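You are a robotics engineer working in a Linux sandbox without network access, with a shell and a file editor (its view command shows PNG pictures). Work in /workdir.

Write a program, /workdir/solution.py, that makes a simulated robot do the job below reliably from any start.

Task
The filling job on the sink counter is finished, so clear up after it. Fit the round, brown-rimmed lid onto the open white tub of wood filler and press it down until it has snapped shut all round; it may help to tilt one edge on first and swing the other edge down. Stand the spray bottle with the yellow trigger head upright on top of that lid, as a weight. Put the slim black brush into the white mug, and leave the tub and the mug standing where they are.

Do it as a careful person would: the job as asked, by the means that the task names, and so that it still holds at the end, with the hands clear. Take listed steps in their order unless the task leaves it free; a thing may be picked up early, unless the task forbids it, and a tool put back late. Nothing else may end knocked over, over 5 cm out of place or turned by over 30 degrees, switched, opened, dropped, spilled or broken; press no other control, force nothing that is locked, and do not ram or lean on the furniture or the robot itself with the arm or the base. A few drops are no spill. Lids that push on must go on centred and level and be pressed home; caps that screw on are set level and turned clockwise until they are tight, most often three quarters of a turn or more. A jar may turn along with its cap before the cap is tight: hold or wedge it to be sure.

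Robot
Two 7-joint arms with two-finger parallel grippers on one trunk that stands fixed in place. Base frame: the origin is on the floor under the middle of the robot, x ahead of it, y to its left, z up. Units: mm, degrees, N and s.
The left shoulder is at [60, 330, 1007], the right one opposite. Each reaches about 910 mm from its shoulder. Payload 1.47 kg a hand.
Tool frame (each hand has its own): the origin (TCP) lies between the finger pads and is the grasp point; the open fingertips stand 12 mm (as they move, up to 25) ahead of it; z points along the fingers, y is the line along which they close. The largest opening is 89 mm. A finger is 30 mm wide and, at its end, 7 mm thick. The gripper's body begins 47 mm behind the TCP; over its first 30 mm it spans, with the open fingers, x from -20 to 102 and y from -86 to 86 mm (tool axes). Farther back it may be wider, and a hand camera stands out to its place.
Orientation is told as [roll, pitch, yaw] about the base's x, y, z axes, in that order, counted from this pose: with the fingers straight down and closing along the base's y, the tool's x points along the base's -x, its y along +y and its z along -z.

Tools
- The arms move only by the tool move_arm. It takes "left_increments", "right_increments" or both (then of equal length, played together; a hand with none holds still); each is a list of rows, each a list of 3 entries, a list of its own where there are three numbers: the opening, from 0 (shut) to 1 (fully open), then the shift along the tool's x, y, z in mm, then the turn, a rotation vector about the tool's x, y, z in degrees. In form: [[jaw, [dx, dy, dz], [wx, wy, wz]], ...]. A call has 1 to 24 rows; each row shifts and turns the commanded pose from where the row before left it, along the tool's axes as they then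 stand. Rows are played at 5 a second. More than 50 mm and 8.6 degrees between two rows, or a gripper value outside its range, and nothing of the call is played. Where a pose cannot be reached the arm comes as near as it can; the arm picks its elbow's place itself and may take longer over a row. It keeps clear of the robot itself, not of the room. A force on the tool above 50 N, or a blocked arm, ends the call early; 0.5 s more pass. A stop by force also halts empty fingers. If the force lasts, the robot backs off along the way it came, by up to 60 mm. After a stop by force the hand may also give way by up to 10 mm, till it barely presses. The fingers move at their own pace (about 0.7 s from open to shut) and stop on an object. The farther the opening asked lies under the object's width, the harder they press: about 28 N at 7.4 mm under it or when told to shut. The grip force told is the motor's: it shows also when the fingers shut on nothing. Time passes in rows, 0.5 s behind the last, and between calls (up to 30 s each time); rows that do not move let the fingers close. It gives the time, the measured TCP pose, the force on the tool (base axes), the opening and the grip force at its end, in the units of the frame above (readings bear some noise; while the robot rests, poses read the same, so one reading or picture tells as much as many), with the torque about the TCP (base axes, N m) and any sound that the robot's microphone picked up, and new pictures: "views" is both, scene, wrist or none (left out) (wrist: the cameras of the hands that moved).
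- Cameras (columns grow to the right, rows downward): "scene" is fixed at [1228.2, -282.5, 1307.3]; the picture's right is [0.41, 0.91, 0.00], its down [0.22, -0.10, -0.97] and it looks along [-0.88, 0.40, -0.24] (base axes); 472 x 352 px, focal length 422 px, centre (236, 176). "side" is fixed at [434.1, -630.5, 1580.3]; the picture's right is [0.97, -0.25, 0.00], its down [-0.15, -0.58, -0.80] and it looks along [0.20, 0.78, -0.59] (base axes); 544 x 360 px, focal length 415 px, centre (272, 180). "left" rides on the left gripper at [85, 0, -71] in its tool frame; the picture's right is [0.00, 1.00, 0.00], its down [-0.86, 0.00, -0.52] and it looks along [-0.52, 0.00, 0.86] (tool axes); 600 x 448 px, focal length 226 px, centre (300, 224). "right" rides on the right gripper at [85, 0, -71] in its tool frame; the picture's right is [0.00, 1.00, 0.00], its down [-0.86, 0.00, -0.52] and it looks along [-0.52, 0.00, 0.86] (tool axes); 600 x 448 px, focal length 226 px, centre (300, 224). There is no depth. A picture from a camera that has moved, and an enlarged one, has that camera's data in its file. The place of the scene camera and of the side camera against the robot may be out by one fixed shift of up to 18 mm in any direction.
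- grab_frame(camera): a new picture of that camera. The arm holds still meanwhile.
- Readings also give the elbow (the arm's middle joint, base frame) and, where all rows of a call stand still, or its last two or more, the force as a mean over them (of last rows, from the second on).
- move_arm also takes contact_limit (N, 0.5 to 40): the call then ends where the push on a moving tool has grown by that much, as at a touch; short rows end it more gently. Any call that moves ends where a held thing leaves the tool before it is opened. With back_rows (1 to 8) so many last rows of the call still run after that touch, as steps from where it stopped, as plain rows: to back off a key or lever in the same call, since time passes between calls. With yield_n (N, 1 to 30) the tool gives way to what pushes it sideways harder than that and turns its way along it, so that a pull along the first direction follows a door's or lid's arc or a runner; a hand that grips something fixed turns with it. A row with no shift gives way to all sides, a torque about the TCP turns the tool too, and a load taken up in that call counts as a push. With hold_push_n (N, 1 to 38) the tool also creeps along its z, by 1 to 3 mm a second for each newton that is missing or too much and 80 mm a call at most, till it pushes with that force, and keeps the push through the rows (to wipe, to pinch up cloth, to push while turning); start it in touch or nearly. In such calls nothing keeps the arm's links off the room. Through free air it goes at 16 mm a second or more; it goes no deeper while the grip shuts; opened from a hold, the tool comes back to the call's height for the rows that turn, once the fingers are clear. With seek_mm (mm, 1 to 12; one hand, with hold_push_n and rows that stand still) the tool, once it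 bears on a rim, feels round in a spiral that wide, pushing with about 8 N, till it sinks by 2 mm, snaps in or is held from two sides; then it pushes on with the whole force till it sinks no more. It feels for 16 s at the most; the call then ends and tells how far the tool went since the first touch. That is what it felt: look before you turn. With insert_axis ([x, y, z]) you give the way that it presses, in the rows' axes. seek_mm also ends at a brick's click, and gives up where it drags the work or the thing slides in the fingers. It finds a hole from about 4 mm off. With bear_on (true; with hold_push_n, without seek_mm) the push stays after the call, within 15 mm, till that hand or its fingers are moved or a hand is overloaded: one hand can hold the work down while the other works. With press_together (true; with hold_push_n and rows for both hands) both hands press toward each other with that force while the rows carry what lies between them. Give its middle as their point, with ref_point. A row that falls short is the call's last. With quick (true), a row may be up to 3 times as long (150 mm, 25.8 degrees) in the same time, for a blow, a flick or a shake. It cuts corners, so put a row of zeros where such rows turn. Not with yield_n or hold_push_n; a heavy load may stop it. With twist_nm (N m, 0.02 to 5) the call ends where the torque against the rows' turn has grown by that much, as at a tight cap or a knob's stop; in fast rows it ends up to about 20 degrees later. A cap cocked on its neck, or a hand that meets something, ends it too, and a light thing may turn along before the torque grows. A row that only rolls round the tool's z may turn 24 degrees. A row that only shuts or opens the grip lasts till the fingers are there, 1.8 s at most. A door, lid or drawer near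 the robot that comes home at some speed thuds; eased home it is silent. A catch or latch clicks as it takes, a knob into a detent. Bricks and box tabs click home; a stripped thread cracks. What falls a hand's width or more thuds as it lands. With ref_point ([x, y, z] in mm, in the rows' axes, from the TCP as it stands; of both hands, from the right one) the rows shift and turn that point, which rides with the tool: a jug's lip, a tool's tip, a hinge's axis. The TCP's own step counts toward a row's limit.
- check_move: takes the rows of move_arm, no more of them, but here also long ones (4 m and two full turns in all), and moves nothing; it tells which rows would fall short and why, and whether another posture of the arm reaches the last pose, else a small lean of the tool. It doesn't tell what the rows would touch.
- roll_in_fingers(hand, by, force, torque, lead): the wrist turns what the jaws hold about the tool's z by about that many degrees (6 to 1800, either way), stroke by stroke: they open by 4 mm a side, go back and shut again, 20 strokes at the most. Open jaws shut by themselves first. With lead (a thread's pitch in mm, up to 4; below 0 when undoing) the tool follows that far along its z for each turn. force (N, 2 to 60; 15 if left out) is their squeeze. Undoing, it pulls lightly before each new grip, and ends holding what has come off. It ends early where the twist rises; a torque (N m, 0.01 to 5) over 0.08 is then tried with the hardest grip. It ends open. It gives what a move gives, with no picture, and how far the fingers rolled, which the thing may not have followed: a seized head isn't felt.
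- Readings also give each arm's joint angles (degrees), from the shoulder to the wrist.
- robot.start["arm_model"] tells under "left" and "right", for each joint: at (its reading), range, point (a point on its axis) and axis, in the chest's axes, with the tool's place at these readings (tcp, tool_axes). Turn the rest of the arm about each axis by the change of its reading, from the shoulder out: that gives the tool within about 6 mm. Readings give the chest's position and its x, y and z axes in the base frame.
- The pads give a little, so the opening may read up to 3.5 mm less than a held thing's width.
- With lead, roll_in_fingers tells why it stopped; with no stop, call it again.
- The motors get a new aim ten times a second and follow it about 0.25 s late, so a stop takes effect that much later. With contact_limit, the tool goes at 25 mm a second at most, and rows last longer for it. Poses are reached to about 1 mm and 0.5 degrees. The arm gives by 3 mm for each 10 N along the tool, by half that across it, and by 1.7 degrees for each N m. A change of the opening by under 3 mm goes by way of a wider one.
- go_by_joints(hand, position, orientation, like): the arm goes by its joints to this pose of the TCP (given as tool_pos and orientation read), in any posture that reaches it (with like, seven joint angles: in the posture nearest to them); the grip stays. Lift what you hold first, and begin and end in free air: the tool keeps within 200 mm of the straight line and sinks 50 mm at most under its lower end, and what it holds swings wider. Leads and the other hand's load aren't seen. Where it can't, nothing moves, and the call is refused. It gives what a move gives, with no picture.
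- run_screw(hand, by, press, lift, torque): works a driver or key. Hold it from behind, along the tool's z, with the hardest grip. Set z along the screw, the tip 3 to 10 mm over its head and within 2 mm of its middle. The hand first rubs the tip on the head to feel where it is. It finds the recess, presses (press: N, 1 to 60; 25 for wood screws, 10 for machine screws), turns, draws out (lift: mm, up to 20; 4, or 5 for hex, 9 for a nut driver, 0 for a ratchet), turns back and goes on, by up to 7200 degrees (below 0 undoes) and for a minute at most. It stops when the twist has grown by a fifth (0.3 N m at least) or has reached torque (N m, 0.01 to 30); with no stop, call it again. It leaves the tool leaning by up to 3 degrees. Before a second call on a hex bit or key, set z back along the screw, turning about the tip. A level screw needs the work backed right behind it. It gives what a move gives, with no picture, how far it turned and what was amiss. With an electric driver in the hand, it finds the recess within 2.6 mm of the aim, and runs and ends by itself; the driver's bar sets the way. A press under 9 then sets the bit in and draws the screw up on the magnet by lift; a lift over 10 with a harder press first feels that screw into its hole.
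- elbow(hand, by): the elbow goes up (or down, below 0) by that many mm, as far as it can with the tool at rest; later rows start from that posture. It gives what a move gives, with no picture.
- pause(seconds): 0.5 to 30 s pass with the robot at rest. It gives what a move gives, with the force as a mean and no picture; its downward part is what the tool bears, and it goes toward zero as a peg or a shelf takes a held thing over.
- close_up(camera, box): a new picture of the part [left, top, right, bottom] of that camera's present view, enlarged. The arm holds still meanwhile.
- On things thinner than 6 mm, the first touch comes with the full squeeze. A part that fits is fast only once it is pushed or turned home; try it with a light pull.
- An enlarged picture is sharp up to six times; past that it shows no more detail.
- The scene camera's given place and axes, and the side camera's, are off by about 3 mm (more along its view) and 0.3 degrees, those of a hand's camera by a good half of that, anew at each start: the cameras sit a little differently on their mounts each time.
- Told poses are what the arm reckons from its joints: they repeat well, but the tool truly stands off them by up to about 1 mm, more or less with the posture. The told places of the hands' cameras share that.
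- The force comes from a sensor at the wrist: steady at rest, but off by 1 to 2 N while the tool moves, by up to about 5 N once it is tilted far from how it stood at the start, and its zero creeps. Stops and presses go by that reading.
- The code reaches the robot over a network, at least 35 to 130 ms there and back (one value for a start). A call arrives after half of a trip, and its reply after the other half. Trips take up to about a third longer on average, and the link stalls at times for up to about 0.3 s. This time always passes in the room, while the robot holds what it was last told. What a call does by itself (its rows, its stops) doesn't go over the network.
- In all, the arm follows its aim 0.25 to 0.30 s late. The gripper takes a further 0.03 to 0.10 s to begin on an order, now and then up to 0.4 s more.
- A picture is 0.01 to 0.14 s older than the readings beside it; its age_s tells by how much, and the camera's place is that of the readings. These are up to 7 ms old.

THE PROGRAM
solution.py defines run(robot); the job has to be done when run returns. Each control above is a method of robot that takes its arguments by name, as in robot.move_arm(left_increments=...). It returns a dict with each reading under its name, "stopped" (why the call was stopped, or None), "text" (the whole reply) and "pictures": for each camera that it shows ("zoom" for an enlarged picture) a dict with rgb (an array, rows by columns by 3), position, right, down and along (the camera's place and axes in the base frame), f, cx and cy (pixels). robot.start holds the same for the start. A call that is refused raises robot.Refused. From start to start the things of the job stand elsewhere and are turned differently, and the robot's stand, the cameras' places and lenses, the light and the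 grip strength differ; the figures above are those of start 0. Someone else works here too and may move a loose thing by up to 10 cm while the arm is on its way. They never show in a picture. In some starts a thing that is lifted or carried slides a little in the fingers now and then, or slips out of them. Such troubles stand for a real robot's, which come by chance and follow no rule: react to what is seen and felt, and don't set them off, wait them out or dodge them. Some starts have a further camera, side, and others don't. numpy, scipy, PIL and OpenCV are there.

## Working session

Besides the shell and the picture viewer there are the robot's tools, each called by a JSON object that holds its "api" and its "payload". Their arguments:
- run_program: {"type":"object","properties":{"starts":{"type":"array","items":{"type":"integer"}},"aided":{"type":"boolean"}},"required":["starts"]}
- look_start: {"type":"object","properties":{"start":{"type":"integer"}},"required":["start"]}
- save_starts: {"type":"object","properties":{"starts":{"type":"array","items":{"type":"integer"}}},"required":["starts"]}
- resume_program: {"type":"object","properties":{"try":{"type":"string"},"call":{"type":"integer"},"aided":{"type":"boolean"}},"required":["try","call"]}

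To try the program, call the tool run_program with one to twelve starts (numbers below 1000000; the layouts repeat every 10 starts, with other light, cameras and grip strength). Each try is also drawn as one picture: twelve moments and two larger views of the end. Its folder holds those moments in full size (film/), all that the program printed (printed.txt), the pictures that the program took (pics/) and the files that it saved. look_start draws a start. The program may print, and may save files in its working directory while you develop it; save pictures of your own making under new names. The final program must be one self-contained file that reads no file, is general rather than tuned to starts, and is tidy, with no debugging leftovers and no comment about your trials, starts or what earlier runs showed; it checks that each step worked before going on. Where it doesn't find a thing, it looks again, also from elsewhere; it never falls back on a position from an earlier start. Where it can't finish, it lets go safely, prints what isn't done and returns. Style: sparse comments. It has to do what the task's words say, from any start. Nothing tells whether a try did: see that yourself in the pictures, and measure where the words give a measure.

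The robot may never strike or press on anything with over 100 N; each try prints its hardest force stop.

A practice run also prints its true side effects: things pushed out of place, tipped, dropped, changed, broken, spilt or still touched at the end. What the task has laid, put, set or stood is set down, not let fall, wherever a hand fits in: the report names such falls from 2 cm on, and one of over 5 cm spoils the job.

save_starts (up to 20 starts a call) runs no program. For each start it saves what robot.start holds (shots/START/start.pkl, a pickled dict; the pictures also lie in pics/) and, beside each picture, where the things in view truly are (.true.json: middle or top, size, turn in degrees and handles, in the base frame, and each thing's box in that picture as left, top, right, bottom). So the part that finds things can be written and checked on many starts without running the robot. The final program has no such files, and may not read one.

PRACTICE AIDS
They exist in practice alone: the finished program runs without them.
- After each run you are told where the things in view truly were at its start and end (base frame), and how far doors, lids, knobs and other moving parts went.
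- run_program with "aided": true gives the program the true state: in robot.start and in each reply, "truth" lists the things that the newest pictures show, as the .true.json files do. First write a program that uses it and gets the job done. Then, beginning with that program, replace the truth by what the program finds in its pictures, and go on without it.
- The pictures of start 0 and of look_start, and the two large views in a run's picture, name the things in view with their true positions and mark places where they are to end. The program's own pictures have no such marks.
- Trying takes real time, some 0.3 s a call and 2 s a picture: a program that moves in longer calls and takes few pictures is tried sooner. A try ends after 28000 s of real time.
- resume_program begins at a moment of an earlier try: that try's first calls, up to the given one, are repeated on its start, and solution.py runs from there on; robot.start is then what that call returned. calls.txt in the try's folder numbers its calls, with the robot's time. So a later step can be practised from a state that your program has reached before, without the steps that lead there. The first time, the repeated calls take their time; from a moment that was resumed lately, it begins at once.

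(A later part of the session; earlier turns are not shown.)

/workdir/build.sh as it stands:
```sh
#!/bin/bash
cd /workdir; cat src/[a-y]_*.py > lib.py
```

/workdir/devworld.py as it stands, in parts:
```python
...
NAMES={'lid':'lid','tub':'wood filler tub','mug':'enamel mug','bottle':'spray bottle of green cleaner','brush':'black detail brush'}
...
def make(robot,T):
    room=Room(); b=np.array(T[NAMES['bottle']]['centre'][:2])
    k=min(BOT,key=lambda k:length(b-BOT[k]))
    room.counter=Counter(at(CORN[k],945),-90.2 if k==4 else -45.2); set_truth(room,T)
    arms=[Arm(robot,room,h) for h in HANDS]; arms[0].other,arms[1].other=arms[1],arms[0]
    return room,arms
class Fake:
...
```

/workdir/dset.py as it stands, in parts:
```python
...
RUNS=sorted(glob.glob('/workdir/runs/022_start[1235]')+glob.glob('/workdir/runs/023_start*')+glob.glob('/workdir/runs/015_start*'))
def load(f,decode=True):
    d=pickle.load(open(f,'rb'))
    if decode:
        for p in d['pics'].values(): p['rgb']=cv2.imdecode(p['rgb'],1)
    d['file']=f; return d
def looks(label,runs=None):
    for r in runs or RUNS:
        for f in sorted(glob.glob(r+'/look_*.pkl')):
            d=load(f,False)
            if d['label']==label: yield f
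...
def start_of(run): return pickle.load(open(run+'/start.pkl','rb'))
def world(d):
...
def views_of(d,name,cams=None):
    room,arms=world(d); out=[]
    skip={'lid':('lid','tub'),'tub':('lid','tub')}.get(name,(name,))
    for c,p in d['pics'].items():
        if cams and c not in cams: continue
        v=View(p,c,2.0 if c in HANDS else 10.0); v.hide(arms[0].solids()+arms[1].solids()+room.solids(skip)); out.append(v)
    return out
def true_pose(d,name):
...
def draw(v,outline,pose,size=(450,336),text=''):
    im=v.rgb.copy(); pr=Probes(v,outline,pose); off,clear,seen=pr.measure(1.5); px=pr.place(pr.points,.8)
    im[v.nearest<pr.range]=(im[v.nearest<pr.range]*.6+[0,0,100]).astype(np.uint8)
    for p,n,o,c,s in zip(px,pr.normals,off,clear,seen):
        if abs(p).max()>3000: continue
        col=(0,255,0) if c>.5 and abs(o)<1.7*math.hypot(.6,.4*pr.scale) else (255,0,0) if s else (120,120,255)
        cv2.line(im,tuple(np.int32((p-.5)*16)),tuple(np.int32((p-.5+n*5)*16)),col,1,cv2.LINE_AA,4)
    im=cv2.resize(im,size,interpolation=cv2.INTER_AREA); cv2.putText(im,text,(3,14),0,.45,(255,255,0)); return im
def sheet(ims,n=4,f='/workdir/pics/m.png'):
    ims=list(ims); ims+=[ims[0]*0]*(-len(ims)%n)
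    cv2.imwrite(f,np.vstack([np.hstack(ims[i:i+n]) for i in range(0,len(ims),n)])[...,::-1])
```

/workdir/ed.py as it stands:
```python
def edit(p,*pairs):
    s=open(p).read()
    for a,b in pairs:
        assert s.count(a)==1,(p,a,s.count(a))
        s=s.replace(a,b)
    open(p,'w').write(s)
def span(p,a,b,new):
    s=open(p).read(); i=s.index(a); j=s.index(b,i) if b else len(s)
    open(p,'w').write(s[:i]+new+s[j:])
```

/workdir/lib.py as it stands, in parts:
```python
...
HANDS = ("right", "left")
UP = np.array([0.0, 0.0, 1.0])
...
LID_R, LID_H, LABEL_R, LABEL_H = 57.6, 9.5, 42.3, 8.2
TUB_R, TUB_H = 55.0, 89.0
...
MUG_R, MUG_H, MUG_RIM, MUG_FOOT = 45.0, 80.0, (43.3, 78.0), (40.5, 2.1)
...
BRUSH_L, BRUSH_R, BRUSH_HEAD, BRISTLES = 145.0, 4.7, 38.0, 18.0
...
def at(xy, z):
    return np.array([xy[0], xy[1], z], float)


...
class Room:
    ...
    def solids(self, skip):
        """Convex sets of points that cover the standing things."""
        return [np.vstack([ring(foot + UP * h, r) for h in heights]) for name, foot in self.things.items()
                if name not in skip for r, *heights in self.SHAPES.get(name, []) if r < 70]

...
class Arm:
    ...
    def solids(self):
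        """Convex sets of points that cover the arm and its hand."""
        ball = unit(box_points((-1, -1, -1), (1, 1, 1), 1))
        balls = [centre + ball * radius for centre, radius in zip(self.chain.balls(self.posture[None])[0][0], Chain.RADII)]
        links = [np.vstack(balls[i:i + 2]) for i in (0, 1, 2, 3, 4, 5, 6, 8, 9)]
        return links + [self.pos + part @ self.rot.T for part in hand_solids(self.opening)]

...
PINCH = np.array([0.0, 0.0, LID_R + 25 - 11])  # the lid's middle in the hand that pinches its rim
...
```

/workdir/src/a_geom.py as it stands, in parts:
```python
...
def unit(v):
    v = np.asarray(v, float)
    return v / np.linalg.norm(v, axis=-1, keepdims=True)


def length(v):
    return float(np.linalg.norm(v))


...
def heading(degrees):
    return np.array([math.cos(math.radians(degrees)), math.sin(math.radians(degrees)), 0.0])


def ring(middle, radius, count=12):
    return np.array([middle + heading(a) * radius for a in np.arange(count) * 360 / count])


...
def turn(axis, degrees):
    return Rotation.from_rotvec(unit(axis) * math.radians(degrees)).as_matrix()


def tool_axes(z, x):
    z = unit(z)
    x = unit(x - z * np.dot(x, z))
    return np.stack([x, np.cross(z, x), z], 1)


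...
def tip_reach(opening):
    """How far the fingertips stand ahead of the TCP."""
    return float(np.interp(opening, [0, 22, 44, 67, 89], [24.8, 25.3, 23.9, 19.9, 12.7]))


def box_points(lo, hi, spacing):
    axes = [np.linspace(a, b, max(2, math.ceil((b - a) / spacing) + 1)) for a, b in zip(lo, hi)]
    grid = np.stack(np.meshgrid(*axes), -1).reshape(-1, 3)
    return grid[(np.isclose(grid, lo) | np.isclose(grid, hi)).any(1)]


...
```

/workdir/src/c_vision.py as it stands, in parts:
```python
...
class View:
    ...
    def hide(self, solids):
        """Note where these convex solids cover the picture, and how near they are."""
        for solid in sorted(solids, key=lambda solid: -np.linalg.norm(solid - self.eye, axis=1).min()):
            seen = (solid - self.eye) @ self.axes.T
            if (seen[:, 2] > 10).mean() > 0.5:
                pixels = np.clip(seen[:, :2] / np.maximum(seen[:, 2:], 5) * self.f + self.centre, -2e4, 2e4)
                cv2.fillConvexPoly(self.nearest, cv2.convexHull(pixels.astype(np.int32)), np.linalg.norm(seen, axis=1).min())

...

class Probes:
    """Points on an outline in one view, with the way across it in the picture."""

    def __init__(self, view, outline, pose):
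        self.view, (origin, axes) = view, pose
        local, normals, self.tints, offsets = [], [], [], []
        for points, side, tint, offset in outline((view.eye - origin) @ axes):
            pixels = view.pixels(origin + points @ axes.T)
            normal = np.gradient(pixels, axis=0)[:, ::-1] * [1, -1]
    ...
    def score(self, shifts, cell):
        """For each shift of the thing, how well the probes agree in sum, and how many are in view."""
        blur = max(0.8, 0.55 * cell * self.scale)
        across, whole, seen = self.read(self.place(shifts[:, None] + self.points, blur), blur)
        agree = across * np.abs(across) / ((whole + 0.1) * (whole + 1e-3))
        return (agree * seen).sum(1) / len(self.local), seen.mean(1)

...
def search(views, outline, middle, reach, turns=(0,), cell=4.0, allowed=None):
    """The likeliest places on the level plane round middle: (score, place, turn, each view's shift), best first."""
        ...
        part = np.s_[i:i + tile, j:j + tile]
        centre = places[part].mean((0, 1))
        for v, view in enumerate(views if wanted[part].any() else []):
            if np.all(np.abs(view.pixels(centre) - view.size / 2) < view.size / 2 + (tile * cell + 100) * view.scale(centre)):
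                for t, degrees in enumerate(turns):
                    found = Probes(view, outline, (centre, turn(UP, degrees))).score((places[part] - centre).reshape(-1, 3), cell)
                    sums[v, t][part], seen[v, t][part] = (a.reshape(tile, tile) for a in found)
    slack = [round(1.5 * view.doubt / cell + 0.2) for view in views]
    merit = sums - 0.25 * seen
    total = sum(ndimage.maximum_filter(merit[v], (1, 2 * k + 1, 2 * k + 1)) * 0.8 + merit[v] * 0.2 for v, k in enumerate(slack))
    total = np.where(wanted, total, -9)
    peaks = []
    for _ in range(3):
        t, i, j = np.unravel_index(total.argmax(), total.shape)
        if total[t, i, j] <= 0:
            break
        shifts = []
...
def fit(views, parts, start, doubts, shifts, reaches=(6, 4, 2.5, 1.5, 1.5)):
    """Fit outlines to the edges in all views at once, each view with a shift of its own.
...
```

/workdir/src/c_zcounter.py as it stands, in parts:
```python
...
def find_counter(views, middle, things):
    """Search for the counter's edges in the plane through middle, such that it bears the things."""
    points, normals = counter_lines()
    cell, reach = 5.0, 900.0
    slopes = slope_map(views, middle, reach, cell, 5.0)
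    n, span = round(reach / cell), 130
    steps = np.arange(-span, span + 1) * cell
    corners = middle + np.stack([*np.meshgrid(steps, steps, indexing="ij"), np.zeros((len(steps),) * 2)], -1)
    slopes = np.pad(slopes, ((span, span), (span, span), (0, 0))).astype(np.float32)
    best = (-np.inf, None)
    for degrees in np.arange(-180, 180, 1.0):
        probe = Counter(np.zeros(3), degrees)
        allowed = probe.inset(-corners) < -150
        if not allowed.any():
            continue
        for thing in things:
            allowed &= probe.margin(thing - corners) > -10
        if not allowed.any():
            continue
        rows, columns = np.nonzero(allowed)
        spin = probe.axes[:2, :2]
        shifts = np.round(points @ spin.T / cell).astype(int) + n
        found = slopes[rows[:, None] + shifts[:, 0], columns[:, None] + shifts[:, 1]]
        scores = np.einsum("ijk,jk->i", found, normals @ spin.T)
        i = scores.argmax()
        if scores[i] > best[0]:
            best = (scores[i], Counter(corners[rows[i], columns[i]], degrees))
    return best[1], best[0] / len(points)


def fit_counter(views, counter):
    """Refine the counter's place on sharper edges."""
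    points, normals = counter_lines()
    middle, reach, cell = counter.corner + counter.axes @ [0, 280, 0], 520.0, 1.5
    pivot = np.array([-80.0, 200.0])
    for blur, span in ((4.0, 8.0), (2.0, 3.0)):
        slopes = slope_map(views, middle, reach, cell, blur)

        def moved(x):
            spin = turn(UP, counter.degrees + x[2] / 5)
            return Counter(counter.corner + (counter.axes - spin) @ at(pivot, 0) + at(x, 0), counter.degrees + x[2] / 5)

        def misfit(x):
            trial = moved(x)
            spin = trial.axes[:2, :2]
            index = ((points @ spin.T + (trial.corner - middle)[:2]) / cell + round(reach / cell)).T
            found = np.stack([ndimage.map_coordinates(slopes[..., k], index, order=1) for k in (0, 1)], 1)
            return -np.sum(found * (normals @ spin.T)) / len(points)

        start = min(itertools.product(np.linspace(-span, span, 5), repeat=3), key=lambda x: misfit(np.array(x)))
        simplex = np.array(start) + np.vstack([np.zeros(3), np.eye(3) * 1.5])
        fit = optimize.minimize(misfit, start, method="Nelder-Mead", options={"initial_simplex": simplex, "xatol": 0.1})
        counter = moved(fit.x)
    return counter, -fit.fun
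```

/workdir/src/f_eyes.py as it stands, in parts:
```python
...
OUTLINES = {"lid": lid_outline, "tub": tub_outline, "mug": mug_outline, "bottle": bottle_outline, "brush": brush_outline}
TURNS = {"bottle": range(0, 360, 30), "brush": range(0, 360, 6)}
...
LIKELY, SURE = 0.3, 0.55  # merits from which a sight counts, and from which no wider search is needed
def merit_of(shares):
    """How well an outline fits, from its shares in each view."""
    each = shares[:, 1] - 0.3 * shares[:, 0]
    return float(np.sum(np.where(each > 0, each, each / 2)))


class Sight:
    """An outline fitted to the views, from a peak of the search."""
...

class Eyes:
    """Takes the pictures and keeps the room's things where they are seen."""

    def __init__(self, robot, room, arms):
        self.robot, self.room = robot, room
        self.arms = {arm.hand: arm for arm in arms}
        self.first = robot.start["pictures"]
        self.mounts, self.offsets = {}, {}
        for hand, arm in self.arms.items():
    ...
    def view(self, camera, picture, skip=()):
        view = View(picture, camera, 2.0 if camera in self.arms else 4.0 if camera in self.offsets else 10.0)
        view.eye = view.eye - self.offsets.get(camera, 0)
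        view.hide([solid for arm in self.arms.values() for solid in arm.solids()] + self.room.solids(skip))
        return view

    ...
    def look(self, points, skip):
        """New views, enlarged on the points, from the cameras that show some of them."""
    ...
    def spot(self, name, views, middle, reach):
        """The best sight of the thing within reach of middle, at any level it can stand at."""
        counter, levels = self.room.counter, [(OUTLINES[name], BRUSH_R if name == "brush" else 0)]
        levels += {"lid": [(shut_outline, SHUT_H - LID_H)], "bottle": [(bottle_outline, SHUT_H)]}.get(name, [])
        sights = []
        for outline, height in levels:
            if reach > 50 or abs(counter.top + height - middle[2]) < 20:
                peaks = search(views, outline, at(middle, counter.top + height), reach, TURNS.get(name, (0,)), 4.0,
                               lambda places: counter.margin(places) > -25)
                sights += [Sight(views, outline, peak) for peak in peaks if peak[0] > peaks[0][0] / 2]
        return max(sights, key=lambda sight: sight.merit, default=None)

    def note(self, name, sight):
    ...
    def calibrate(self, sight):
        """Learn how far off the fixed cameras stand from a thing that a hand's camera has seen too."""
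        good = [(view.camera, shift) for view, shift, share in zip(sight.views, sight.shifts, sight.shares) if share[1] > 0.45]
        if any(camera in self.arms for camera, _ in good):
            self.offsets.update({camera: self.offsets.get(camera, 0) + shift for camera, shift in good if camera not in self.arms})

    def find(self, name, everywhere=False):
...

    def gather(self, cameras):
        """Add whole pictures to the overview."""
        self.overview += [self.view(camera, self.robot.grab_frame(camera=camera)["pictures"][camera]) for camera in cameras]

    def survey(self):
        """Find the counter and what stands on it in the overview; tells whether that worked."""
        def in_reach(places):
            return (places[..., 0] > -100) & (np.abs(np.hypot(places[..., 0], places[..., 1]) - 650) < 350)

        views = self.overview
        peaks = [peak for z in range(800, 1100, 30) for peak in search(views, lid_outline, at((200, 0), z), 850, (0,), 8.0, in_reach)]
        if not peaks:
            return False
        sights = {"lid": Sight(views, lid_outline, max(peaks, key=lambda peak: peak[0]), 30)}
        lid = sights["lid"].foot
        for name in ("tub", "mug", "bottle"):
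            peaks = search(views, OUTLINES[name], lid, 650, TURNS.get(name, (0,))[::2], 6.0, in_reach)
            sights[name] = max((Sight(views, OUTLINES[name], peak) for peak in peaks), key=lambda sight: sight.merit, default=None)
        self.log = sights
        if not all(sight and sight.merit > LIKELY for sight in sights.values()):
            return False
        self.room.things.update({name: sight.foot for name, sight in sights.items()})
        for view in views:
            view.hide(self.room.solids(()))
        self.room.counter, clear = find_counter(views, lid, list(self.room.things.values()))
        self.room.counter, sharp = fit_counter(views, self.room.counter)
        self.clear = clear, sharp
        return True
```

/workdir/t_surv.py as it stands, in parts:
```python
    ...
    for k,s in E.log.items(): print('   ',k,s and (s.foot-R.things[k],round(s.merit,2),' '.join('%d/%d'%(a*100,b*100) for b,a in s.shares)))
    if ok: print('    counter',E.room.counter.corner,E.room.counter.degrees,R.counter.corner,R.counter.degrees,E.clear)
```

```bash
cd /workdir && python - <<'EOF'
from ed import *
edit('/workdir/src/c_vision.py',('''class Probes:''','''def shaft_outline(eye, first, last):
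    """A stretch of the brush's shaft, which runs along x."""
    shaft = np.linspace([first, 0, 0], [last, 0, 0], round((last - first) / 6))
    return [(shaft, shaft + unit(np.cross(eye, [side, 0, 0])), "dark", BRUSH_R - 0.3) for side in (1, -1)]


class Probes:'''),
('merit = sums - 0.25 * seen','merit = sums - 0.2 * seen'))
edit('/workdir/src/f_eyes.py',
('''        view.eye = view.eye - self.offsets.get(camera, 0)
''','''        view.offset = self.offsets.get(camera, 0)
        view.eye = view.eye - view.offset
'''),
('''        good = [(view.camera, shift) for view, shift, share in zip(sight.views, sight.shifts, sight.shares) if share[1] > 0.45]
        if any(camera in self.arms for camera, _ in good):
            self.offsets.update({camera: self.offsets.get(camera, 0) + shift for camera, shift in good if camera not in self.arms})
''','''        good = {view.camera: view.offset + shift for view, shift, share in zip(sight.views, sight.shifts, sight.shares)
                if share[1] > 0.6}
        if good.keys() & self.arms.keys():
            self.offsets.update({camera: offset for camera, offset in good.items() if camera not in self.arms})
'''))
span('/workdir/src/f_eyes.py','    def gather(',None,'''    def gather(self, cameras):
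        """Add whole pictures to the overview."""
        self.overview += [self.view(camera, self.robot.grab_frame(camera=camera)["pictures"][camera]) for camera in cameras]

    def survey(self):
        """Find the counter and what stands on it in the overview; tells whether that worked."""
        def in_reach(places):
            return (places[..., 0] > -100) & (np.abs(np.hypot(places[..., 0], places[..., 1]) - 650) < 350)

        views = self.overview
        peaks = [peak for z in range(800, 1100, 30) for peak in search(views, lid_outline, at((200, 0), z), 850, (0,), 8, in_reach)]
        if not peaks:
            return False
        sights = {"lid": Sight(views, lid_outline, max(peaks, key=lambda peak: peak[0]), 30)}
        for name in ("tub", "mug", "bottle"):
            peaks = search(views, OUTLINES[name], sights["lid"].foot, 650, TURNS.get(name, (0,))[::2], 6, in_reach)
            sights[name] = best_sight(Sight(views, OUTLINES[name], peak) for peak in peaks)
        self.log = sights
        if not all(sight and sight.merit > SURE for sight in sights.values()):
            return False
        self.room.things.update({name: sight.foot for name, sight in sights.items()})
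        self.calibrate(sights["lid"])
        for view in views:
            view.hide(self.room.solids(()))
            view.eye = view.eye + view.offset - self.offsets.get(view.camera, 0)
            view.offset = self.offsets.get(view.camera, 0)
        self.room.counter = fit_counter(views, find_counter(views, sights["lid"].foot, list(self.room.things.values())))
        return True

    def held_lid(self, arm):
        """The held lid's middle in the tool frame as if it did not droop, and its droop; notes where the tub stands."""
        ahead, tub = arm.rot[:, 2], self.room.things["tub"]
        level = tool_axes(np.cross(ahead, np.cross(UP, ahead)), ahead)

        def parts(x):
            axes = turn(level[:, 1], x[3]) @ level
            rim = arm.pos + arm.rot @ x[:3] - ahead * LID_R
            return [(lid_outline, (rim + axes @ [LID_R, 0, -LID_H / 2], axes)), (tub_outline, (at(x[4:], tub[2]), np.eye(3)))]

        lid = ring(arm.pos + arm.rot @ PINCH, LID_R + 12)
        views = self.look(np.vstack([lid + UP * 12, lid - UP * 40, ring(tub, TUB_R + 12)]), ("lid", "tub"))
        doubts, fits = [3, 1.5, 4, 8, 15, 15], []
        for peak, droop in itertools.product(search(views, tub_outline, tub, 24)[:1], range(0, 33, 8)):
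            fits.append(fit(views, parts, [*PINCH, droop, *peak[1][:2]], doubts, peak[3] / 2, (9, 6, 4, 2.5, 1.5, 1.5)))
        x, _, shares = max(fits, key=lambda found: merit_of(found[2].reshape(-1, 2)), default=(None, None, None))
        self.log = x, shares, views, parts, _
        if x is None or min(merit_of(shares[:, 0]), merit_of(shares[:, 1])) < LIKELY:
            return None, 0
        self.room.things["tub"] = at(x[4:], tub[2])
        return x[:3], x[3]

    def find_shaft(self, views, poses, first, last):
        """Which of the poses a stretch of the brush's shaft fits best, and with what merit."""
        outline, nudges = functools.partial(shaft_outline, first=first, last=last), box_points((-2,) * 3, (2,) * 3, 2)
        scores = []
        for pose in poses:
            found = [Probes(view, outline, pose).score(nudges * view.doubt / 2, 4) for view in views]
            scores.append(sum((agree - 0.2 * seen).max() for agree, seen in found))
        best = int(np.argmax(scores))
        shares = fit(views, lambda x: [(outline, (poses[best][0] + x, poses[best][1]))], np.zeros(3), [3, 3, 3],
                     np.zeros((len(views), 3)), (4, 2.5, 2.5))[2]
        self.log = scores[best], shares
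        return best, merit_of(shares[:, 0]) if views else 0

    def held_brush(self, arm):
        """See how far the brush has swung between the fingers; gives that angle and turns the load by it."""
        points, pivot = arm.load.points, np.array([0, 0, tip_reach(arm.opening) - 8])
        pivot = points[np.linalg.norm(points - pivot, axis=1).argmin()]
        swings = np.arange(-48, 49, 3)
        tips = [turn([0, 1, 0], swing) @ (points[0] - pivot) for swing in swings]
        views = self.look(arm.pos + (pivot + np.vstack([np.array(tips) * share for share in (0.1, 0.5, 1)])) @ arm.rot.T, ("brush",))
        poses = [(arm.pos + arm.rot @ pivot, arm.rot @ tool_axes([0, 1, 0], tip)) for tip in tips]
        best, merit = self.find_shaft([view for view in views if view.camera != arm.hand], poses, 10, length(tips[0]) - 8)
        if merit < LIKELY:
            return 0
        arm.load.points = pivot + (points - pivot) @ turn([0, 1, 0], swings[best]).T
        return abs(swings[best])

    def brush_in_mug(self):
        """Whether the brush is seen leaning on the mug's rim from inside."""
        rim = self.room.things["mug"] + UP * MUG_H
        views = self.look(np.vstack([ring(rim + UP * h, r) for h in (-20, 50) for r in (20, 80)]), ("mug", "brush"))
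        poses = [(rim + heading(bearing) * 36, turn(UP, bearing) @ turn([0, 1, 0], -slope))
                 for bearing, slope in itertools.product(range(0, 360, 6), (44, 53, 62))]
        return self.find_shaft(views, poses, -12, 32)[1] > SURE
''')
edit('/workdir/src/f_eyes.py',('''        return max(sights, key=lambda sight: sight.merit, default=None)
''','''        return best_sight(sights)
'''),('''class Eyes:''','''def best_sight(sights):
    return max(sights, key=lambda sight: sight.merit, default=None)


class Eyes:'''))
edit('/workdir/src/c_zcounter.py',('    return best[1], best[0] / len(points)','    return best[1]'),('    return counter, -fit.fun','    return counter'),
('fit = optimize.minimize','found = optimize.minimize'),('counter = moved(fit.x)','counter = moved(found.x)'))
edit('/workdir/t_surv.py',(',E.clear)',',E.offsets)'))
EOF
./build.sh; cat > t_held.py <<'EOF'
from dset import *
import time,sys
class Rob:
    def __init__(s,start): s.start=start
def offsets(run):
    # calibrate fixed cameras from truth on the first lid looks
    off={}
    for f in list(looks('lid',[run]))[:1]+list(looks('tub',[run]))[:1]+list(looks('mug',[run]))[:1]+list(looks('bottle',[run]))[:1]:
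        d=load(f); name=d['label']; tp=true_pose(d,name)
        if not tp: continue
        vs=[v for v in views_of(d,name) if v.camera not in HANDS]
        for v in vs:
            v.eye=v.eye-off.get(v.camera,0)
            pk=search([v],tp[0],tp[1],8,(tp[2],))
            if pk:
                x,sh,s=fit([v],lambda x:[(tp[0],(x,turn(UP,tp[2])))],tp[1],[.01]*3,pk[0][3]+pk[0][1]-tp[1])
                if s[0,0,1]>.4: off[v.camera]=off.get(v.camera,0)+sh[0]
    return off
def eyes_at(d,off):
    room,arms=world(d); room.counter=make(Fake(start_of(os.path.dirname(d['file']))),load(os.path.dirname(d['file'])+'/look_001.pkl',False)['truth'])[0].counter
    E=Eyes.__new__(Eyes); E.room=room; E.arms={a.hand:a for a in arms}; E.offsets=dict(off)
    E.look=lambda points,skip:[E.view(c,p,skip) for c,p in d['pics'].items()]
    return E
if __name__=='__main__':
  ims=[]
  for run in RUNS:
    off=offsets(run); print(run,off)
    if sys.argv[1]=='lid':
      for f in list(looks('pair',[run]))[1::2]:
        d=load(f); E=eyes_at(d,off); arm=[a for a in E.arms.values() if a.load][0]; tub=E.room.things['tub']; t0=time.time()
        m,dr=E.held_lid(arm); x,sh,vs,parts,shifts=E.log; T=d['truth'].get('lid')
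        if x is None or not T: print('none'); continue
        (o,(p,R)),_=parts(x); c=p+R[:,2]*LID_H/2
        print('  ',f[-7:-4],x[:4],T['tilt'],'rel err',(c-at(x[4:],945))-(T['centre']-tub),'tub err',x[4:]-tub[:2],(sh*100).round().reshape(-1),'%.1fs'%(time.time()-t0))
    if sys.argv[1]=='mug':
      for f in looks('mug',[run]):
        d=load(f); E=eyes_at(d,off)
        if any(a.load for a in E.arms.values()): continue
        B=d['truth'].get(NAMES['brush']); t0=time.time()
        r=E.brush_in_mug(); print('  ',f[-7:-4],r,'%.2f %.2f'%(E.log[0],merit_of(E.log[1][:,0])),(E.log[1]*100).round().reshape(-1),B and (B['foot_top_z'],B['tilt']),'%.1fs'%(time.time()-t0))
    if sys.argv[1]=='brush':
      for f in looks('brush',[run]):
        d=load(f); E=eyes_at(d,off); arm=[a for a in E.arms.values() if a.load and a.load.name=='brush']
        if not arm: continue
        B=d['truth'].get(NAMES['brush']); arm=arm[0]; true=arm.load.points.copy(); 
        for sw in (0,20):
            pv=true[np.linalg.norm(true-[0,0,17],axis=1).argmin()]; arm.load.points=pv+(true-pv)@turn([0,1,0],sw).T
            r=E.held_brush(arm); print('  ',f[-7:-4],sw,r,'%.2f %.2f'%(E.log[0],merit_of(E.log[1][:,0])),(E.log[1]*100).round().reshape(-1),B and (B['centre']-arm.pos)@arm.rot-arm.load.points[3])
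EOF
(OMP_NUM_THREADS=1 python t_held.py lid > /tmp/a.txt 2>&1 &  OMP_NUM_THREADS=1 python t_held.py mug > /tmp/b.txt 2>&1; wait); cat /tmp/a.txt /tmp/b.txt
```

```text
/workdir/runs/015_start0 {'side': array([-3.9, -3.5,  4.3]), 'scene': array([-4.5,  0.2,  1.8])}
   018 [ 1.3  0.6 71.1  0.8] 1 rel err [-0.6  0.4  0.1] tub err [-1.4 -0.4] [38. 37. 96. 87.] 0.2s
/workdir/runs/015_start7 {'scene': array([12.4, 23.4,  2. ]), 'side': array([ 1.7, 10.8,  2.9])}
   018 [ 0.7  0.5 70.   0.3] 0 rel err [-0.4  0.1  0.2] tub err [-2.5 -0.1] [58. 56. 96. 87.] 0.2s
/workdir/runs/022_start1 {'scene': array([-7.4,  6.2,  7.6]), 'side': array([-2.7,  6.9,  3.4])}
   019 [-0.5 -0.1 74.6  0.4] 0 rel err [-0.3 -0.   0.2] tub err [ 1.5 -0.1] [67. 63. 96. 78.] 0.2s
/workdir/runs/022_start2 {'scene': array([-3. ,  2.1,  9.2]), 'side': array([-0.7,  6.4,  6. ])}
   019 [-1.4 -0.1 73.4 20.3] 20 rel err [ 1.6 -0.8 -0.1] tub err [-1.8  2.5] [72. 71. 94. 84.] 0.2s
   022 [-0.4  0.1 71.8 -1.4] 1 rel err [-0.  -1.3 -0.2] tub err [-1.1  2.9] [67. 62. 96. 85.] 0.2s
/workdir/runs/022_start3 {'scene': array([ 8. , -9.9, 11.9]), 'side': array([-2.2, -8.6,  1.4])}
   019 [ 0.1  0.9 74.3  0.1] 0 rel err [ 1.7 -1.1  0. ] tub err [-0.8  0.2] [42. 41. 96. 90.] 0.2s
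/workdir/runs/022_start5 {'scene': array([-1.8, 10.5,  5.8]), 'side': array([-4.3,  8.3,  1. ])}
   021 [-0.5  1.  70.4 -0.1] 0 rel err [-1.   0.5 -0.6] tub err [-0.9  0.4] [67. 64. 96. 83.] 0.2s
/workdir/runs/023_start10 {}
   020 [ 0.5  0.4 75.3 12.6] 13 rel err [ 1.2  0.3 -0.8] tub err [ 0.2 -0.3] [68. 66. 95. 89.] 0.2s
   022 [ 0.   0.5 75.2 12.5] 13 rel err [ 1.  -0.2 -0.2] tub err [-0.  -0.2] [68. 63. 95. 88.] 0.2s
   024 [ 0.2  0.6 75.  12.5] 13 rel err [ 0.4 -0.6 -0.8] tub err [ 0.5 -0.2] [68. 65. 95. 89.] 0.2s
   026 [ 0.4  0.5 75.3 12.3] 12 rel err [ 0.6 -0.8 -0.3] tub err [0.1 0.1] [68. 62. 95. 88.] 0.2s
   028 [ 0.3  0.  74.9 10.2] 10 rel err [ 1.4 -0.6 -0.6] tub err [-0.4  0.1] [72. 67. 95. 89.] 0.3s
   030 [ 0.3  0.3 74.7 10. ] 10 rel err [ 0.8 -0.7 -0.2] tub err [0.3 0.4] [72. 67. 95. 87.] 0.3s
   032 [-0.   0.3 74.4 10. ] 10 rel err [ 1.2 -0.6 -0.2] tub err [0.  0.3] [72. 67. 95. 89.] 0.3s
   034 [ 0.1  0.5 74.6  7. ] 7 rel err [ 1.3 -0.4  0.1] tub err [-0.1  0.4] [72. 67. 95. 89.] 0.3s
   043 [ 2.2 -0.2 73.6  6.7] 7 rel err [-1.4  0.9  0.3] tub err [1.7 2.4] [56. 48. 98. 78.] 0.3s
   045 [ 2.1  0.1 71.5  5.7] 5 rel err [0.2 0.4 0.2] tub err [1.4 2.3] [ 52.  45. 100.  78.] 0.2s
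   047 [ 2.3 -0.1 71.3  5.3] 5 rel err [ 0.3  0.1 -0. ] tub err [1.7 2.4] [52. 41. 98. 77.] 0.2s
   049 [ 2.   0.1 71.4  5.1] 5 rel err [ 0.1 -0.7  0.3] tub err [1.8 2.4] [56. 48. 96. 76.] 0.2s
   051 [ 1.9  0.2 71.4  5.1] 5 rel err [-0.5 -0.4 -0.2] tub err [2.  2.5] [56. 47. 96. 76.] 0.2s
   053 [ 1.8  0.4 71.4  5.3] 5 rel err [-0.7 -0.1  0. ] tub err [2.2 2.8] [56. 51. 98. 77.] 0.2s
   055 [ 2.  -0.  71.5  5. ] 5 rel err [-0.8 -0.7 -0.3] tub err [2.3 2.8] [52. 46. 98. 79.] 0.2s
   057 [ 2.1  0.1 71.4  5. ] 4 rel err [ 0.5 -0.1  0.1] tub err [1.5 3. ] [52. 45. 98. 78.] 0.2s
/workdir/runs/023_start17 {'scene': array([-10.9,   3.6,   2.8]), 'side': array([-13.6,   4.7,   2.2])}
   020 [ 1.7  0.6 68.8  0.7] 0 rel err [-1.1 -0.  -0.5] tub err [-3.9  0.1] [71. 68. 96. 89.] 0.2s
/workdir/runs/023_start4 {'scene': array([10.6, -1.9,  9.4]), 'side': array([10.1, -0.1,  0.2])}
   020 [ 4.2 -0.4 70.   0.3] 0 rel err [0.5 4.2 0.2] tub err [ 2.4 -0.8] [ 67.  54. 100.  93.] 0.2s
/workdir/runs/023_start6 {'scene': array([-11.1,  -4.7,   6.1]), 'side': array([-3.9, -3.2,  2.1])}
   020 [ 0.9  0.4 74.4  0.7] 0 rel err [-0.1  0.1 -0.2] tub err [ 1.  -0.9] [42. 39. 98. 81.] 0.2s
/workdir/runs/023_start8 {'scene': array([-7. ,  5.9,  2.5]), 'side': array([-8.1,  8.5,  2.9])}
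   020 [-2.5  1.5 73.2  0.2] 0 rel err [ 1.4 -0.8 -0.3] tub err [-0.4  1.6] [62. 52. 96. 81.] 0.2s
/workdir/runs/023_start9 {'scene': array([-11. ,  -7.2,   3.1]), 'side': array([-0.4, -2.4, -4.2])}
   020 [-0.4  0.4 71.7  0.4] 0 rel err [ 1.2 -1.6 -0.6] tub err [-1.5  1.1] [46. 24. 96. 87.] 0.2s
/workdir/runs/015_start0 {'side': array([-3.9, -3.5,  4.3]), 'scene': array([-4.5,  0.2,  1.8])}
   005 False 0.69 -0.42 [100.   7. 100.  12. 100.  10. 100.   7.] ([944.0, 955.0], 1) 0.5s
   028 False 0.24 -0.26 [ 64.   0. 100.  19. 100.   8.   0.   0.] ([944.0, 955.0], 1) 0.5s
   034 False 0.35 -0.17 [ 64.   0. 100.   3. 100.  36.   0.   0.] ([655.0, 668.0], 1) 0.4s
/workdir/runs/015_start7 {'scene': array([12.4, 23.4,  2. ]), 'side': array([ 1.7, 10.8,  2.9])}
   005 False 0.79 -0.20 [100.   3. 100.  36. 100.   8. 100.  28.] ([944.0, 955.0], 1) 0.4s
   027 False 0.32 -0.09 [100.   7. 100.  12. 100.  43.   7.   0.] ([944.0, 955.0], 1) 0.5s
   033 False 1.48 -0.08 [100.  24. 100.  29. 100.  21.   0.   0.] ([945.0, 1073.0], 124) 0.4s
/workdir/runs/022_start1 {'scene': array([-7.4,  6.2,  7.6]), 'side': array([-2.7,  6.9,  3.4])}
   005 False 0.47 -0.41 [ 93.  21. 100.   1. 100.   7.  79.   0.] ([944.0, 955.0], 1) 0.6s
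   034 False 0.16 -0.55 [100.   7. 100.   0. 100.   2. 100.   0.] ([944.0, 955.0], 1) 0.5s
   039 False 0.15 -0.56 [100.   7. 100.   0. 100.   1. 100.   0.] ([944.0, 955.0], 1) 0.5s
   048 False 1.83 0.35 [100.  36. 100.  29. 100.  38. 100.  52.] ([945.0, 1088.0], 69) 0.5s
/workdir/runs/022_start2 {'scene': array([-3. ,  2.1,  9.2]), 'side': array([-0.7,  6.4,  6. ])}
   005 False 0.59 -0.04 [100.   7. 100.  14. 100.  54.  64.   1.] ([944.0, 955.0], 1) 0.4s
   037 False 0.44 -0.31 [100.  18. 100.  14. 100.  15.  64.   0.] ([944.0, 955.0], 1) 0.4s
   046 False 1.51 0.37 [ 43.  14. 100.  36. 100.  41. 100.  49.] ([946.0, 1090.0], 72) 0.5s
/workdir/runs/022_start3 {'scene': array([ 8. , -9.9, 11.9]), 'side': array([-2.2, -8.6,  1.4])}
   005 False 0.41 -0.18 [ 93.   0. 100.  43. 100.  22.  86.   1.] ([944.0, 955.0], 1) 0.4s
   037 False 0.34 -0.17 [  0.   0. 100.  23. 100.  29.  86.   0.] ([944.0, 955.0], 1) 0.5s
   046 True 1.59 0.69 [ 93.  50.   0.   0. 100.  57. 100.  49.] ([946.0, 1062.0], 47) 0.4s
/workdir/runs/022_start5 {'scene': array([-1.8, 10.5,  5.8]), 'side': array([-4.3,  8.3,  1. ])}
   005 False 0.22 -0.40 [100.   7. 100.  29. 100.   1. 100.   3.] ([944.0, 955.0], 1) 0.4s
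   036 False 0.13 -0.40 [ 86.   7.  86.  11. 100.  14. 100.   0.] ([944.0, 955.0], 1) 0.4s
   051 False 0.23 -0.43 [ 79.   7. 100.  13. 100.   7. 100.   0.] ([944.0, 955.0], 1) 0.4s
   060 True 1.62 0.79 [100.  36.   0.   0. 100.  93. 100.  40.] ([946.0, 1064.0], 49) 0.5s
/workdir/runs/023_start10 {}
   072 False 0.54 -0.42 [100.  12.  86.   4. 100.   0. 100.  14.] ([944.0, 955.0], 1) 0.5s
/workdir/runs/023_start17 {'scene': array([-10.9,   3.6,   2.8]), 'side': array([-13.6,   4.7,   2.2])}
   035 False 0.09 -0.35 [  0.   0. 100.   5. 100.   8.  79.   1.] ([944.0, 955.0], 1) 0.6s
   038 False 0.07 -0.40 [  0.   0. 100.   2. 100.   0.  79.   1.] ([944.0, 955.0], 1) 0.6s
   047 False 2.20 0.27 [100.  36. 100.  43. 100.  49. 100.  10.] ([946.0, 1078.0], 59) 0.6s
/workdir/runs/023_start4 {'scene': array([10.6, -1.9,  9.4]), 'side': array([10.1, -0.1,  0.2])}
   049 False 0.46 -0.09 [ 79.   2. 100.  43. 100.   7.   0.   0.] ([944.0, 955.0], 1) 0.5s
   058 True 1.40 0.65 [100.  50. 100.  50. 100.  57.  86.  21.] ([940.0, 1064.0], 68) 0.5s
/workdir/runs/023_start6 {'scene': array([-11.1,  -4.7,   6.1]), 'side': array([-3.9, -3.2,  2.1])}
   035 False 0.56 -0.35 [100.   9.   0.   0. 100.   0. 100.  11.] ([944.0, 955.0], 1) 0.6s
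   040 False 0.57 -0.32 [100.  15.   0.   0. 100.   1. 100.   9.] ([944.0, 955.0], 1) 0.5s
   049 False 1.08 0.24 [100.  24.   0.   0. 100.  47. 100.  40.] ([939.0, 1064.0], 73) 0.6s
/workdir/runs/023_start8 {'scene': array([-7. ,  5.9,  2.5]), 'side': array([-8.1,  8.5,  2.9])}
   035 False 0.38 0.09 [ 93.   0. 100.  47. 100.  36.   0.   0.] ([944.0, 955.0], 1) 0.6s
   044 True 1.65 1.12 [ 86.  43. 100.  91. 100.  64.   0.   0.] ([946.0, 1085.0], 102) 0.6s
/workdir/runs/023_start9 {'scene': array([-11. ,  -7.2,   3.1]), 'side': array([-0.4, -2.4, -4.2])}
   035 False 0.76 -0.16 [100.  14.   0.   0. 100.   7. 100.  33.] ([944.0, 955.0], 1) 0.4s
   044 True 1.55 1.16 [100.  57.   0.   0. 100.  99. 100.  50.] ([946.0, 1062.0], 47) 0.4s
```

```bash
cd /workdir && python - <<'EOF'
from ed import *
edit('/workdir/src/f_eyes.py',('''        shares = fit(views, lambda x: [(outline, (poses[best][0] + x, poses[best][1]))], np.zeros(3), [3, 3, 3],
                     np.zeros((len(views), 3)), (4, 2.5, 2.5))[2]
        self.log = scores[best], shares
''','''        origin, axes = poses[best]

        def parts(x):
            return [(outline, (origin + x[:3], axes @ Rotation.from_rotvec([0, *x[3:]], degrees=True).as_matrix()))]

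        x, sh, shares = fit(views, parts, np.zeros(5), [4, 4, 4, 8, 8], np.zeros((len(views), 3)), (6, 4, 2.5, 2.5))
        self.log = scores[best], shares, views, parts(x)[0], sh
'''))
edit('/workdir/t_held.py',("'%.1fs'%(time.time()-t0))\n    if sys.argv[1]=='brush'","'%.1fs'%(time.time()-t0))\n        if B and B['tilt']>5: ims+=[draw(v,E.log[3][0],(E.log[3][1][0]+s,E.log[3][1][1]),(300,224)) for v,s in zip(E.log[2],E.log[4])]\n    if sys.argv[1]=='brush'"))
open('/workdir/t_held.py','a').write("            if sw: ims+=[draw(v,E.log[3][0],(E.log[3][1][0]+s,E.log[3][1][1]),(300,224)) for v,s in zip(E.log[2],E.log[4])]\n  if ims: sheet(ims[:42],6,'/workdir/pics/m_%s.png'%sys.argv[1])\n")
EOF
./build.sh; (OMP_NUM_THREADS=1 python t_held.py brush > /tmp/a.txt 2>&1 &  OMP_NUM_THREADS=1 python t_held.py mug > /tmp/b.txt 2>&1; wait); grep -v workdir /tmp/a.txt /tmp/b.txt -h
```

```text
   031 0 0 0.01 -0.03 [58. 11.  0.  0.  0.  0.] [ 84.8  11.4 -50.4]
   031 20 0 0.02 -0.03 [58. 11.  0.  0.  0.  0.] [ 79.3  11.4 -57. ]
   032 0 0 -0.05 -0.18 [92.  5. 42.  0.  0.  0.] [ 84.8  11.  -50.4]
   032 20 0 -0.03 -0.18 [92.  5. 42.  0.  0.  0.] [ 79.3  11.  -56.9]
   030 0 0 0.87 0.74 [  0.   0. 100.  66.  88.  65.] [-0.4  6.5  1. ]
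   030 20 21 0.88 0.74 [  0.   0. 100.  66.  88.  65.] [0.4 6.5 0.6]
   031 0 3 0.82 0.58 [21. 15. 97. 78.  0.  0.] [ 1.8  6.7 -0.1]
   031 20 21 0.83 0.64 [21. 15. 97. 84.  0.  0.] [0.3 6.7 0.7]
   044 0 3 0.94 0.67 [ 6.  6. 85. 68. 85. 46.] [-0.5 -6.7 -2.6]
   044 20 18 0.99 0.85 [ 9.  9. 85. 68. 85. 62.] [-0.3 -6.7 -1.8]
   045 0 0 1.46 1.31 [91. 71. 88. 74. 88. 68.] [-0.6 -6.9  0.2]
   045 20 21 1.48 1.33 [91. 71. 88. 74. 88. 69.] [-0.4 -6.9  1. ]
   042 0 3 0.83 0.74 [32. 22. 88. 62. 71. 47.] [-0.6 -5.9 -1.7]
   042 20 18 0.80 0.72 [29. 23. 88. 62. 71. 44.] [-0.4 -5.9 -0.8]
   043 0 6 1.28 1.05 [79. 59. 88. 62. 91. 62.] [-1.2 -6.4 -0.6]
   043 20 0 1.27 0.25 [79. 52. 88. 23. 88. 24.] [ -6.9  -6.4 -11.1]
   042 0 6 1.10 0.31 [100.  27.  94.  21.  85.  62.] [ 0.5  7.  -3.6]
   042 20 24 1.08 0.93 [100.  49.  94.  59.  85.  68.] [-0.1  7.  -2. ]
   043 0 0 1.02 0.64 [35. 35. 82. 59. 12.  9.] [0.  6.8 1.6]
   043 20 21 1.03 0.65 [35. 35. 79. 59. 12.  9.] [0.2 6.8 0.8]
   041 0 3 0.82 0.59 [82. 46. 85. 64.  0.  0.] [-0.4 -7.2 -2.8]
   041 20 18 0.84 0.78 [82. 68. 85. 60.  0.  0.] [-0.3 -7.2 -1.9]
   042 0 0 1.05 0.73 [79. 71. 44. 27. 62. 31.] [ 0.5 -5.6  0.1]
   042 20 21 1.05 0.49 [79. 65. 44.  9. 59. 28.] [ 0.5 -5.6  1. ]
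   045 0 0 1.04 0.65 [76. 65. 38. 24. 59. 28.] [-0.5 -6.3 -0.4]
   045 20 21 1.04 0.62 [79. 68. 41. 16. 56. 32.] [-0.5 -6.3  0.5]
   048 0 3 1.11 0.51 [79. 68. 47. 19. 56. 19.] [-0.4 -6.7  1.6]
   048 20 21 1.13 0.81 [79. 71. 50. 30. 59. 37.] [-0.3 -6.7 -0.1]
   056 0 3 1.05 0.87 [100.  71. 100.  76.   0.   0.] [ 0.4 -6.7 -2.9]
   056 20 18 1.05 0.96 [100.  76. 100.  80.   0.   0.] [ 0.4 -6.7 -2. ]
   057 0 0 1.70 1.39 [97. 82. 88. 71. 76. 65.] [-0.4 -6.6 -0.4]
   057 20 18 1.69 1.36 [97. 82. 88. 65. 76. 68.] [-0.4 -6.6 -2.1]
   077 0 0 0.62 0.40 [ 0.  0.  0.  0. 81. 65.] [ 0.5  6.1 -0.3]
   077 20 21 0.63 0.45 [ 0.  0.  0.  0. 81. 69.] [0.7 6.1 0.1]
   043 0 0 1.22 0.94 [44. 29. 85. 62. 88. 68.] [ 0.2 -6.8  1.1]
   043 20 18 1.22 0.85 [44. 29. 85. 62. 88. 59.] [-0.3 -6.8 -0.5]
   044 0 6 0.89 0.98 [18. 18. 85. 65. 94. 75.] [ 2.8 -6.   5.9]
   044 20 24 0.87 0.91 [15. 15. 85. 65. 97. 70.] [ 2.5 -6.   4.3]
   054 0 9 0.90 0.64 [100.  85.   0.   0.  77.  32.] [-1.6 -6.8  4.5]
   054 20 12 0.87 0.50 [100.  64.   0.   0.  77.  38.] [-1.6 -6.8  4.1]
   055 0 0 1.03 0.73 [77. 46. 77. 73.  0.  0.] [-1.5 -8.1 -0. ]
   055 20 21 1.04 0.65 [77. 38. 77. 73.  0.  0.] [-1.3 -8.1 -0.5]
   045 0 3 1.33 1.29 [23. 23. 81. 81. 81. 81.] [ 0.6  6.1 -0.8]
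   045 20 18 1.34 1.29 [23. 23. 81. 81. 81. 81.] [ 0.8  6.1 -0.4]
   046 0 3 0.96 0.79 [81. 81.  0.  0. 65. 42.] [-0.7  6.4  0.3]
   046 20 18 0.96 0.79 [81. 81.  0.  0. 65. 42.] [-0.5  6.4  0.7]
   040 0 0 1.31 1.18 [ 47.  35. 100.  90.  91.  65.] [-1.5  6.9  0.6]
   040 20 21 1.29 1.18 [ 47.  35. 100.  90.  91.  65.] [-0.7  6.9  0.2]
   041 0 12 0.86 0.92 [100.  91.  85.  57.   0.   0.] [-11.8   6.4   7.6]
   041 20 9 0.87 0.93 [100.  93.  85.  56.   0.   0.] [-11.2   6.4   7. ]
   040 0 3 0.82 0.64 [85. 51. 92. 65.  0.  0.] [ 0.7 -6.4 -0.5]
   040 20 18 0.80 0.60 [85. 43. 92. 69.  0.  0.] [ 0.9 -6.4 -0.1]
   041 0 3 1.42 0.95 [92. 54. 88. 69. 77. 50.] [-0.5 -6.8 -0.2]
   041 20 18 1.44 0.99 [92. 54. 88. 69. 77. 54.] [-0.3 -6.8  0.2]
   005 False 0.69 -0.32 [100.  29. 100.   2. 100.  10. 100.  15.] ([944.0, 955.0], 1) 0.7s
   028 False 0.24 0.21 [ 64.   0. 100.  54. 100.  37.   0.   0.] ([944.0, 955.0], 1) 0.7s
   034 False 0.35 -0.11 [ 64.   0. 100.  17. 100.  36.   0.   0.] ([655.0, 668.0], 1) 0.7s
   005 False 0.79 -0.03 [100.   8. 100.  41. 100.   7. 100.  38.] ([944.0, 955.0], 1) 0.6s
   027 False 0.32 0.25 [100.  29. 100.  37. 100.  51.  14.   0.] ([944.0, 955.0], 1) 0.8s
   033 True 1.48 1.37 [100. 100. 100.  85. 100.  43.   0.   0.] ([945.0, 1073.0], 124) 0.8s
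   005 False 0.47 -0.37 [ 93.  14. 100.   1. 100.  21.  79.   0.] ([944.0, 955.0], 1) 0.7s
   034 False 0.16 -0.35 [100.  29. 100.   0. 100.   7. 100.  15.] ([944.0, 955.0], 1) 0.6s
   039 False 0.15 -0.42 [100.  22. 100.   5. 100.   6. 100.   3.] ([944.0, 955.0], 1) 0.6s
   048 True 1.83 1.09 [100.  64. 100. 100. 100.  50. 100.   0.] ([945.0, 1088.0], 69) 0.7s
   005 False 0.59 0.06 [100.  21. 100.  51. 100.  29.  64.   0.] ([944.0, 955.0], 1) 0.7s
   037 False 0.44 0.18 [100.  30. 100.  37. 100.  50.  71.   3.] ([944.0, 955.0], 1) 0.8s
   046 True 1.51 1.09 [ 50.  36. 100.  57. 100.  36. 100.  86.] ([946.0, 1090.0], 72) 0.8s
   005 False 0.41 0.19 [100.   7. 100.  50. 100.  53.  86.   1.] ([944.0, 955.0], 1) 0.6s
   037 False 0.34 -0.21 [  0.   0. 100.  14. 100.  29.  86.   0.] ([944.0, 955.0], 1) 0.6s
   046 True 1.59 0.70 [ 93.  51.   0.   0. 100.  57. 100.  50.] ([946.0, 1062.0], 47) 0.6s
   005 False 0.22 -0.19 [100.   7. 100.  36. 100.  21. 100.  12.] ([944.0, 955.0], 1) 0.7s
   036 False 0.13 0.17 [ 79.  21.  86.  36. 100.  50. 100.   6.] ([944.0, 955.0], 1) 0.7s
   051 False 0.23 -0.40 [ 79.   0. 100.  11. 100.  23. 100.   0.] ([944.0, 955.0], 1) 0.7s
   060 True 1.62 1.26 [100.  71.   0.   0. 100.  87. 100.  57.] ([946.0, 1064.0], 49) 0.6s
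   072 False 0.54 -0.45 [100.   5.  86.   4. 100.   4. 100.  14.] ([944.0, 955.0], 1) 0.6s
   035 False 0.09 -0.05 [  0.   0. 100.  11. 100.  44.  71.   2.] ([944.0, 955.0], 1) 0.6s
   038 False 0.07 -0.15 [  0.   0. 100.   9. 100.  36.  71.   0.] ([944.0, 955.0], 1) 0.5s
   047 True 2.20 1.73 [100.  64. 100. 100. 100.  93. 100.  36.] ([946.0, 1078.0], 59) 0.6s
   049 False 0.46 0.06 [ 79.   3. 100.  19. 100.  51.   0.   0.] ([944.0, 955.0], 1) 0.5s
   058 True 1.40 1.27 [100.  57. 100.  57. 100.  71.  86.  57.] ([940.0, 1064.0], 68) 0.4s
   035 False 0.56 -0.03 [100.  36.   0.   0. 100.   0. 100.  36.] ([944.0, 955.0], 1) 0.5s
   040 False 0.57 -0.03 [100.  36.   0.   0. 100.   0. 100.  36.] ([944.0, 955.0], 1) 0.4s
   049 False 1.08 0.44 [100.  53.   0.   0. 100.  38. 100.  43.] ([939.0, 1064.0], 73) 0.4s
   035 False 0.38 0.05 [ 93.   0. 100.  36. 100.  43.   0.   0.] ([944.0, 955.0], 1) 0.6s
   044 True 1.65 1.69 [ 93.  64. 100.  92. 100. 100.   0.   0.] ([946.0, 1085.0], 102) 0.6s
   035 False 0.76 -0.01 [100.  50.   0.   0. 100.  10. 100.   7.] ([944.0, 955.0], 1) 0.5s
   044 True 1.55 1.75 [100.  86.   0.   0. 100.  98. 100.  81.] ([946.0, 1062.0], 47) 0.5s
```

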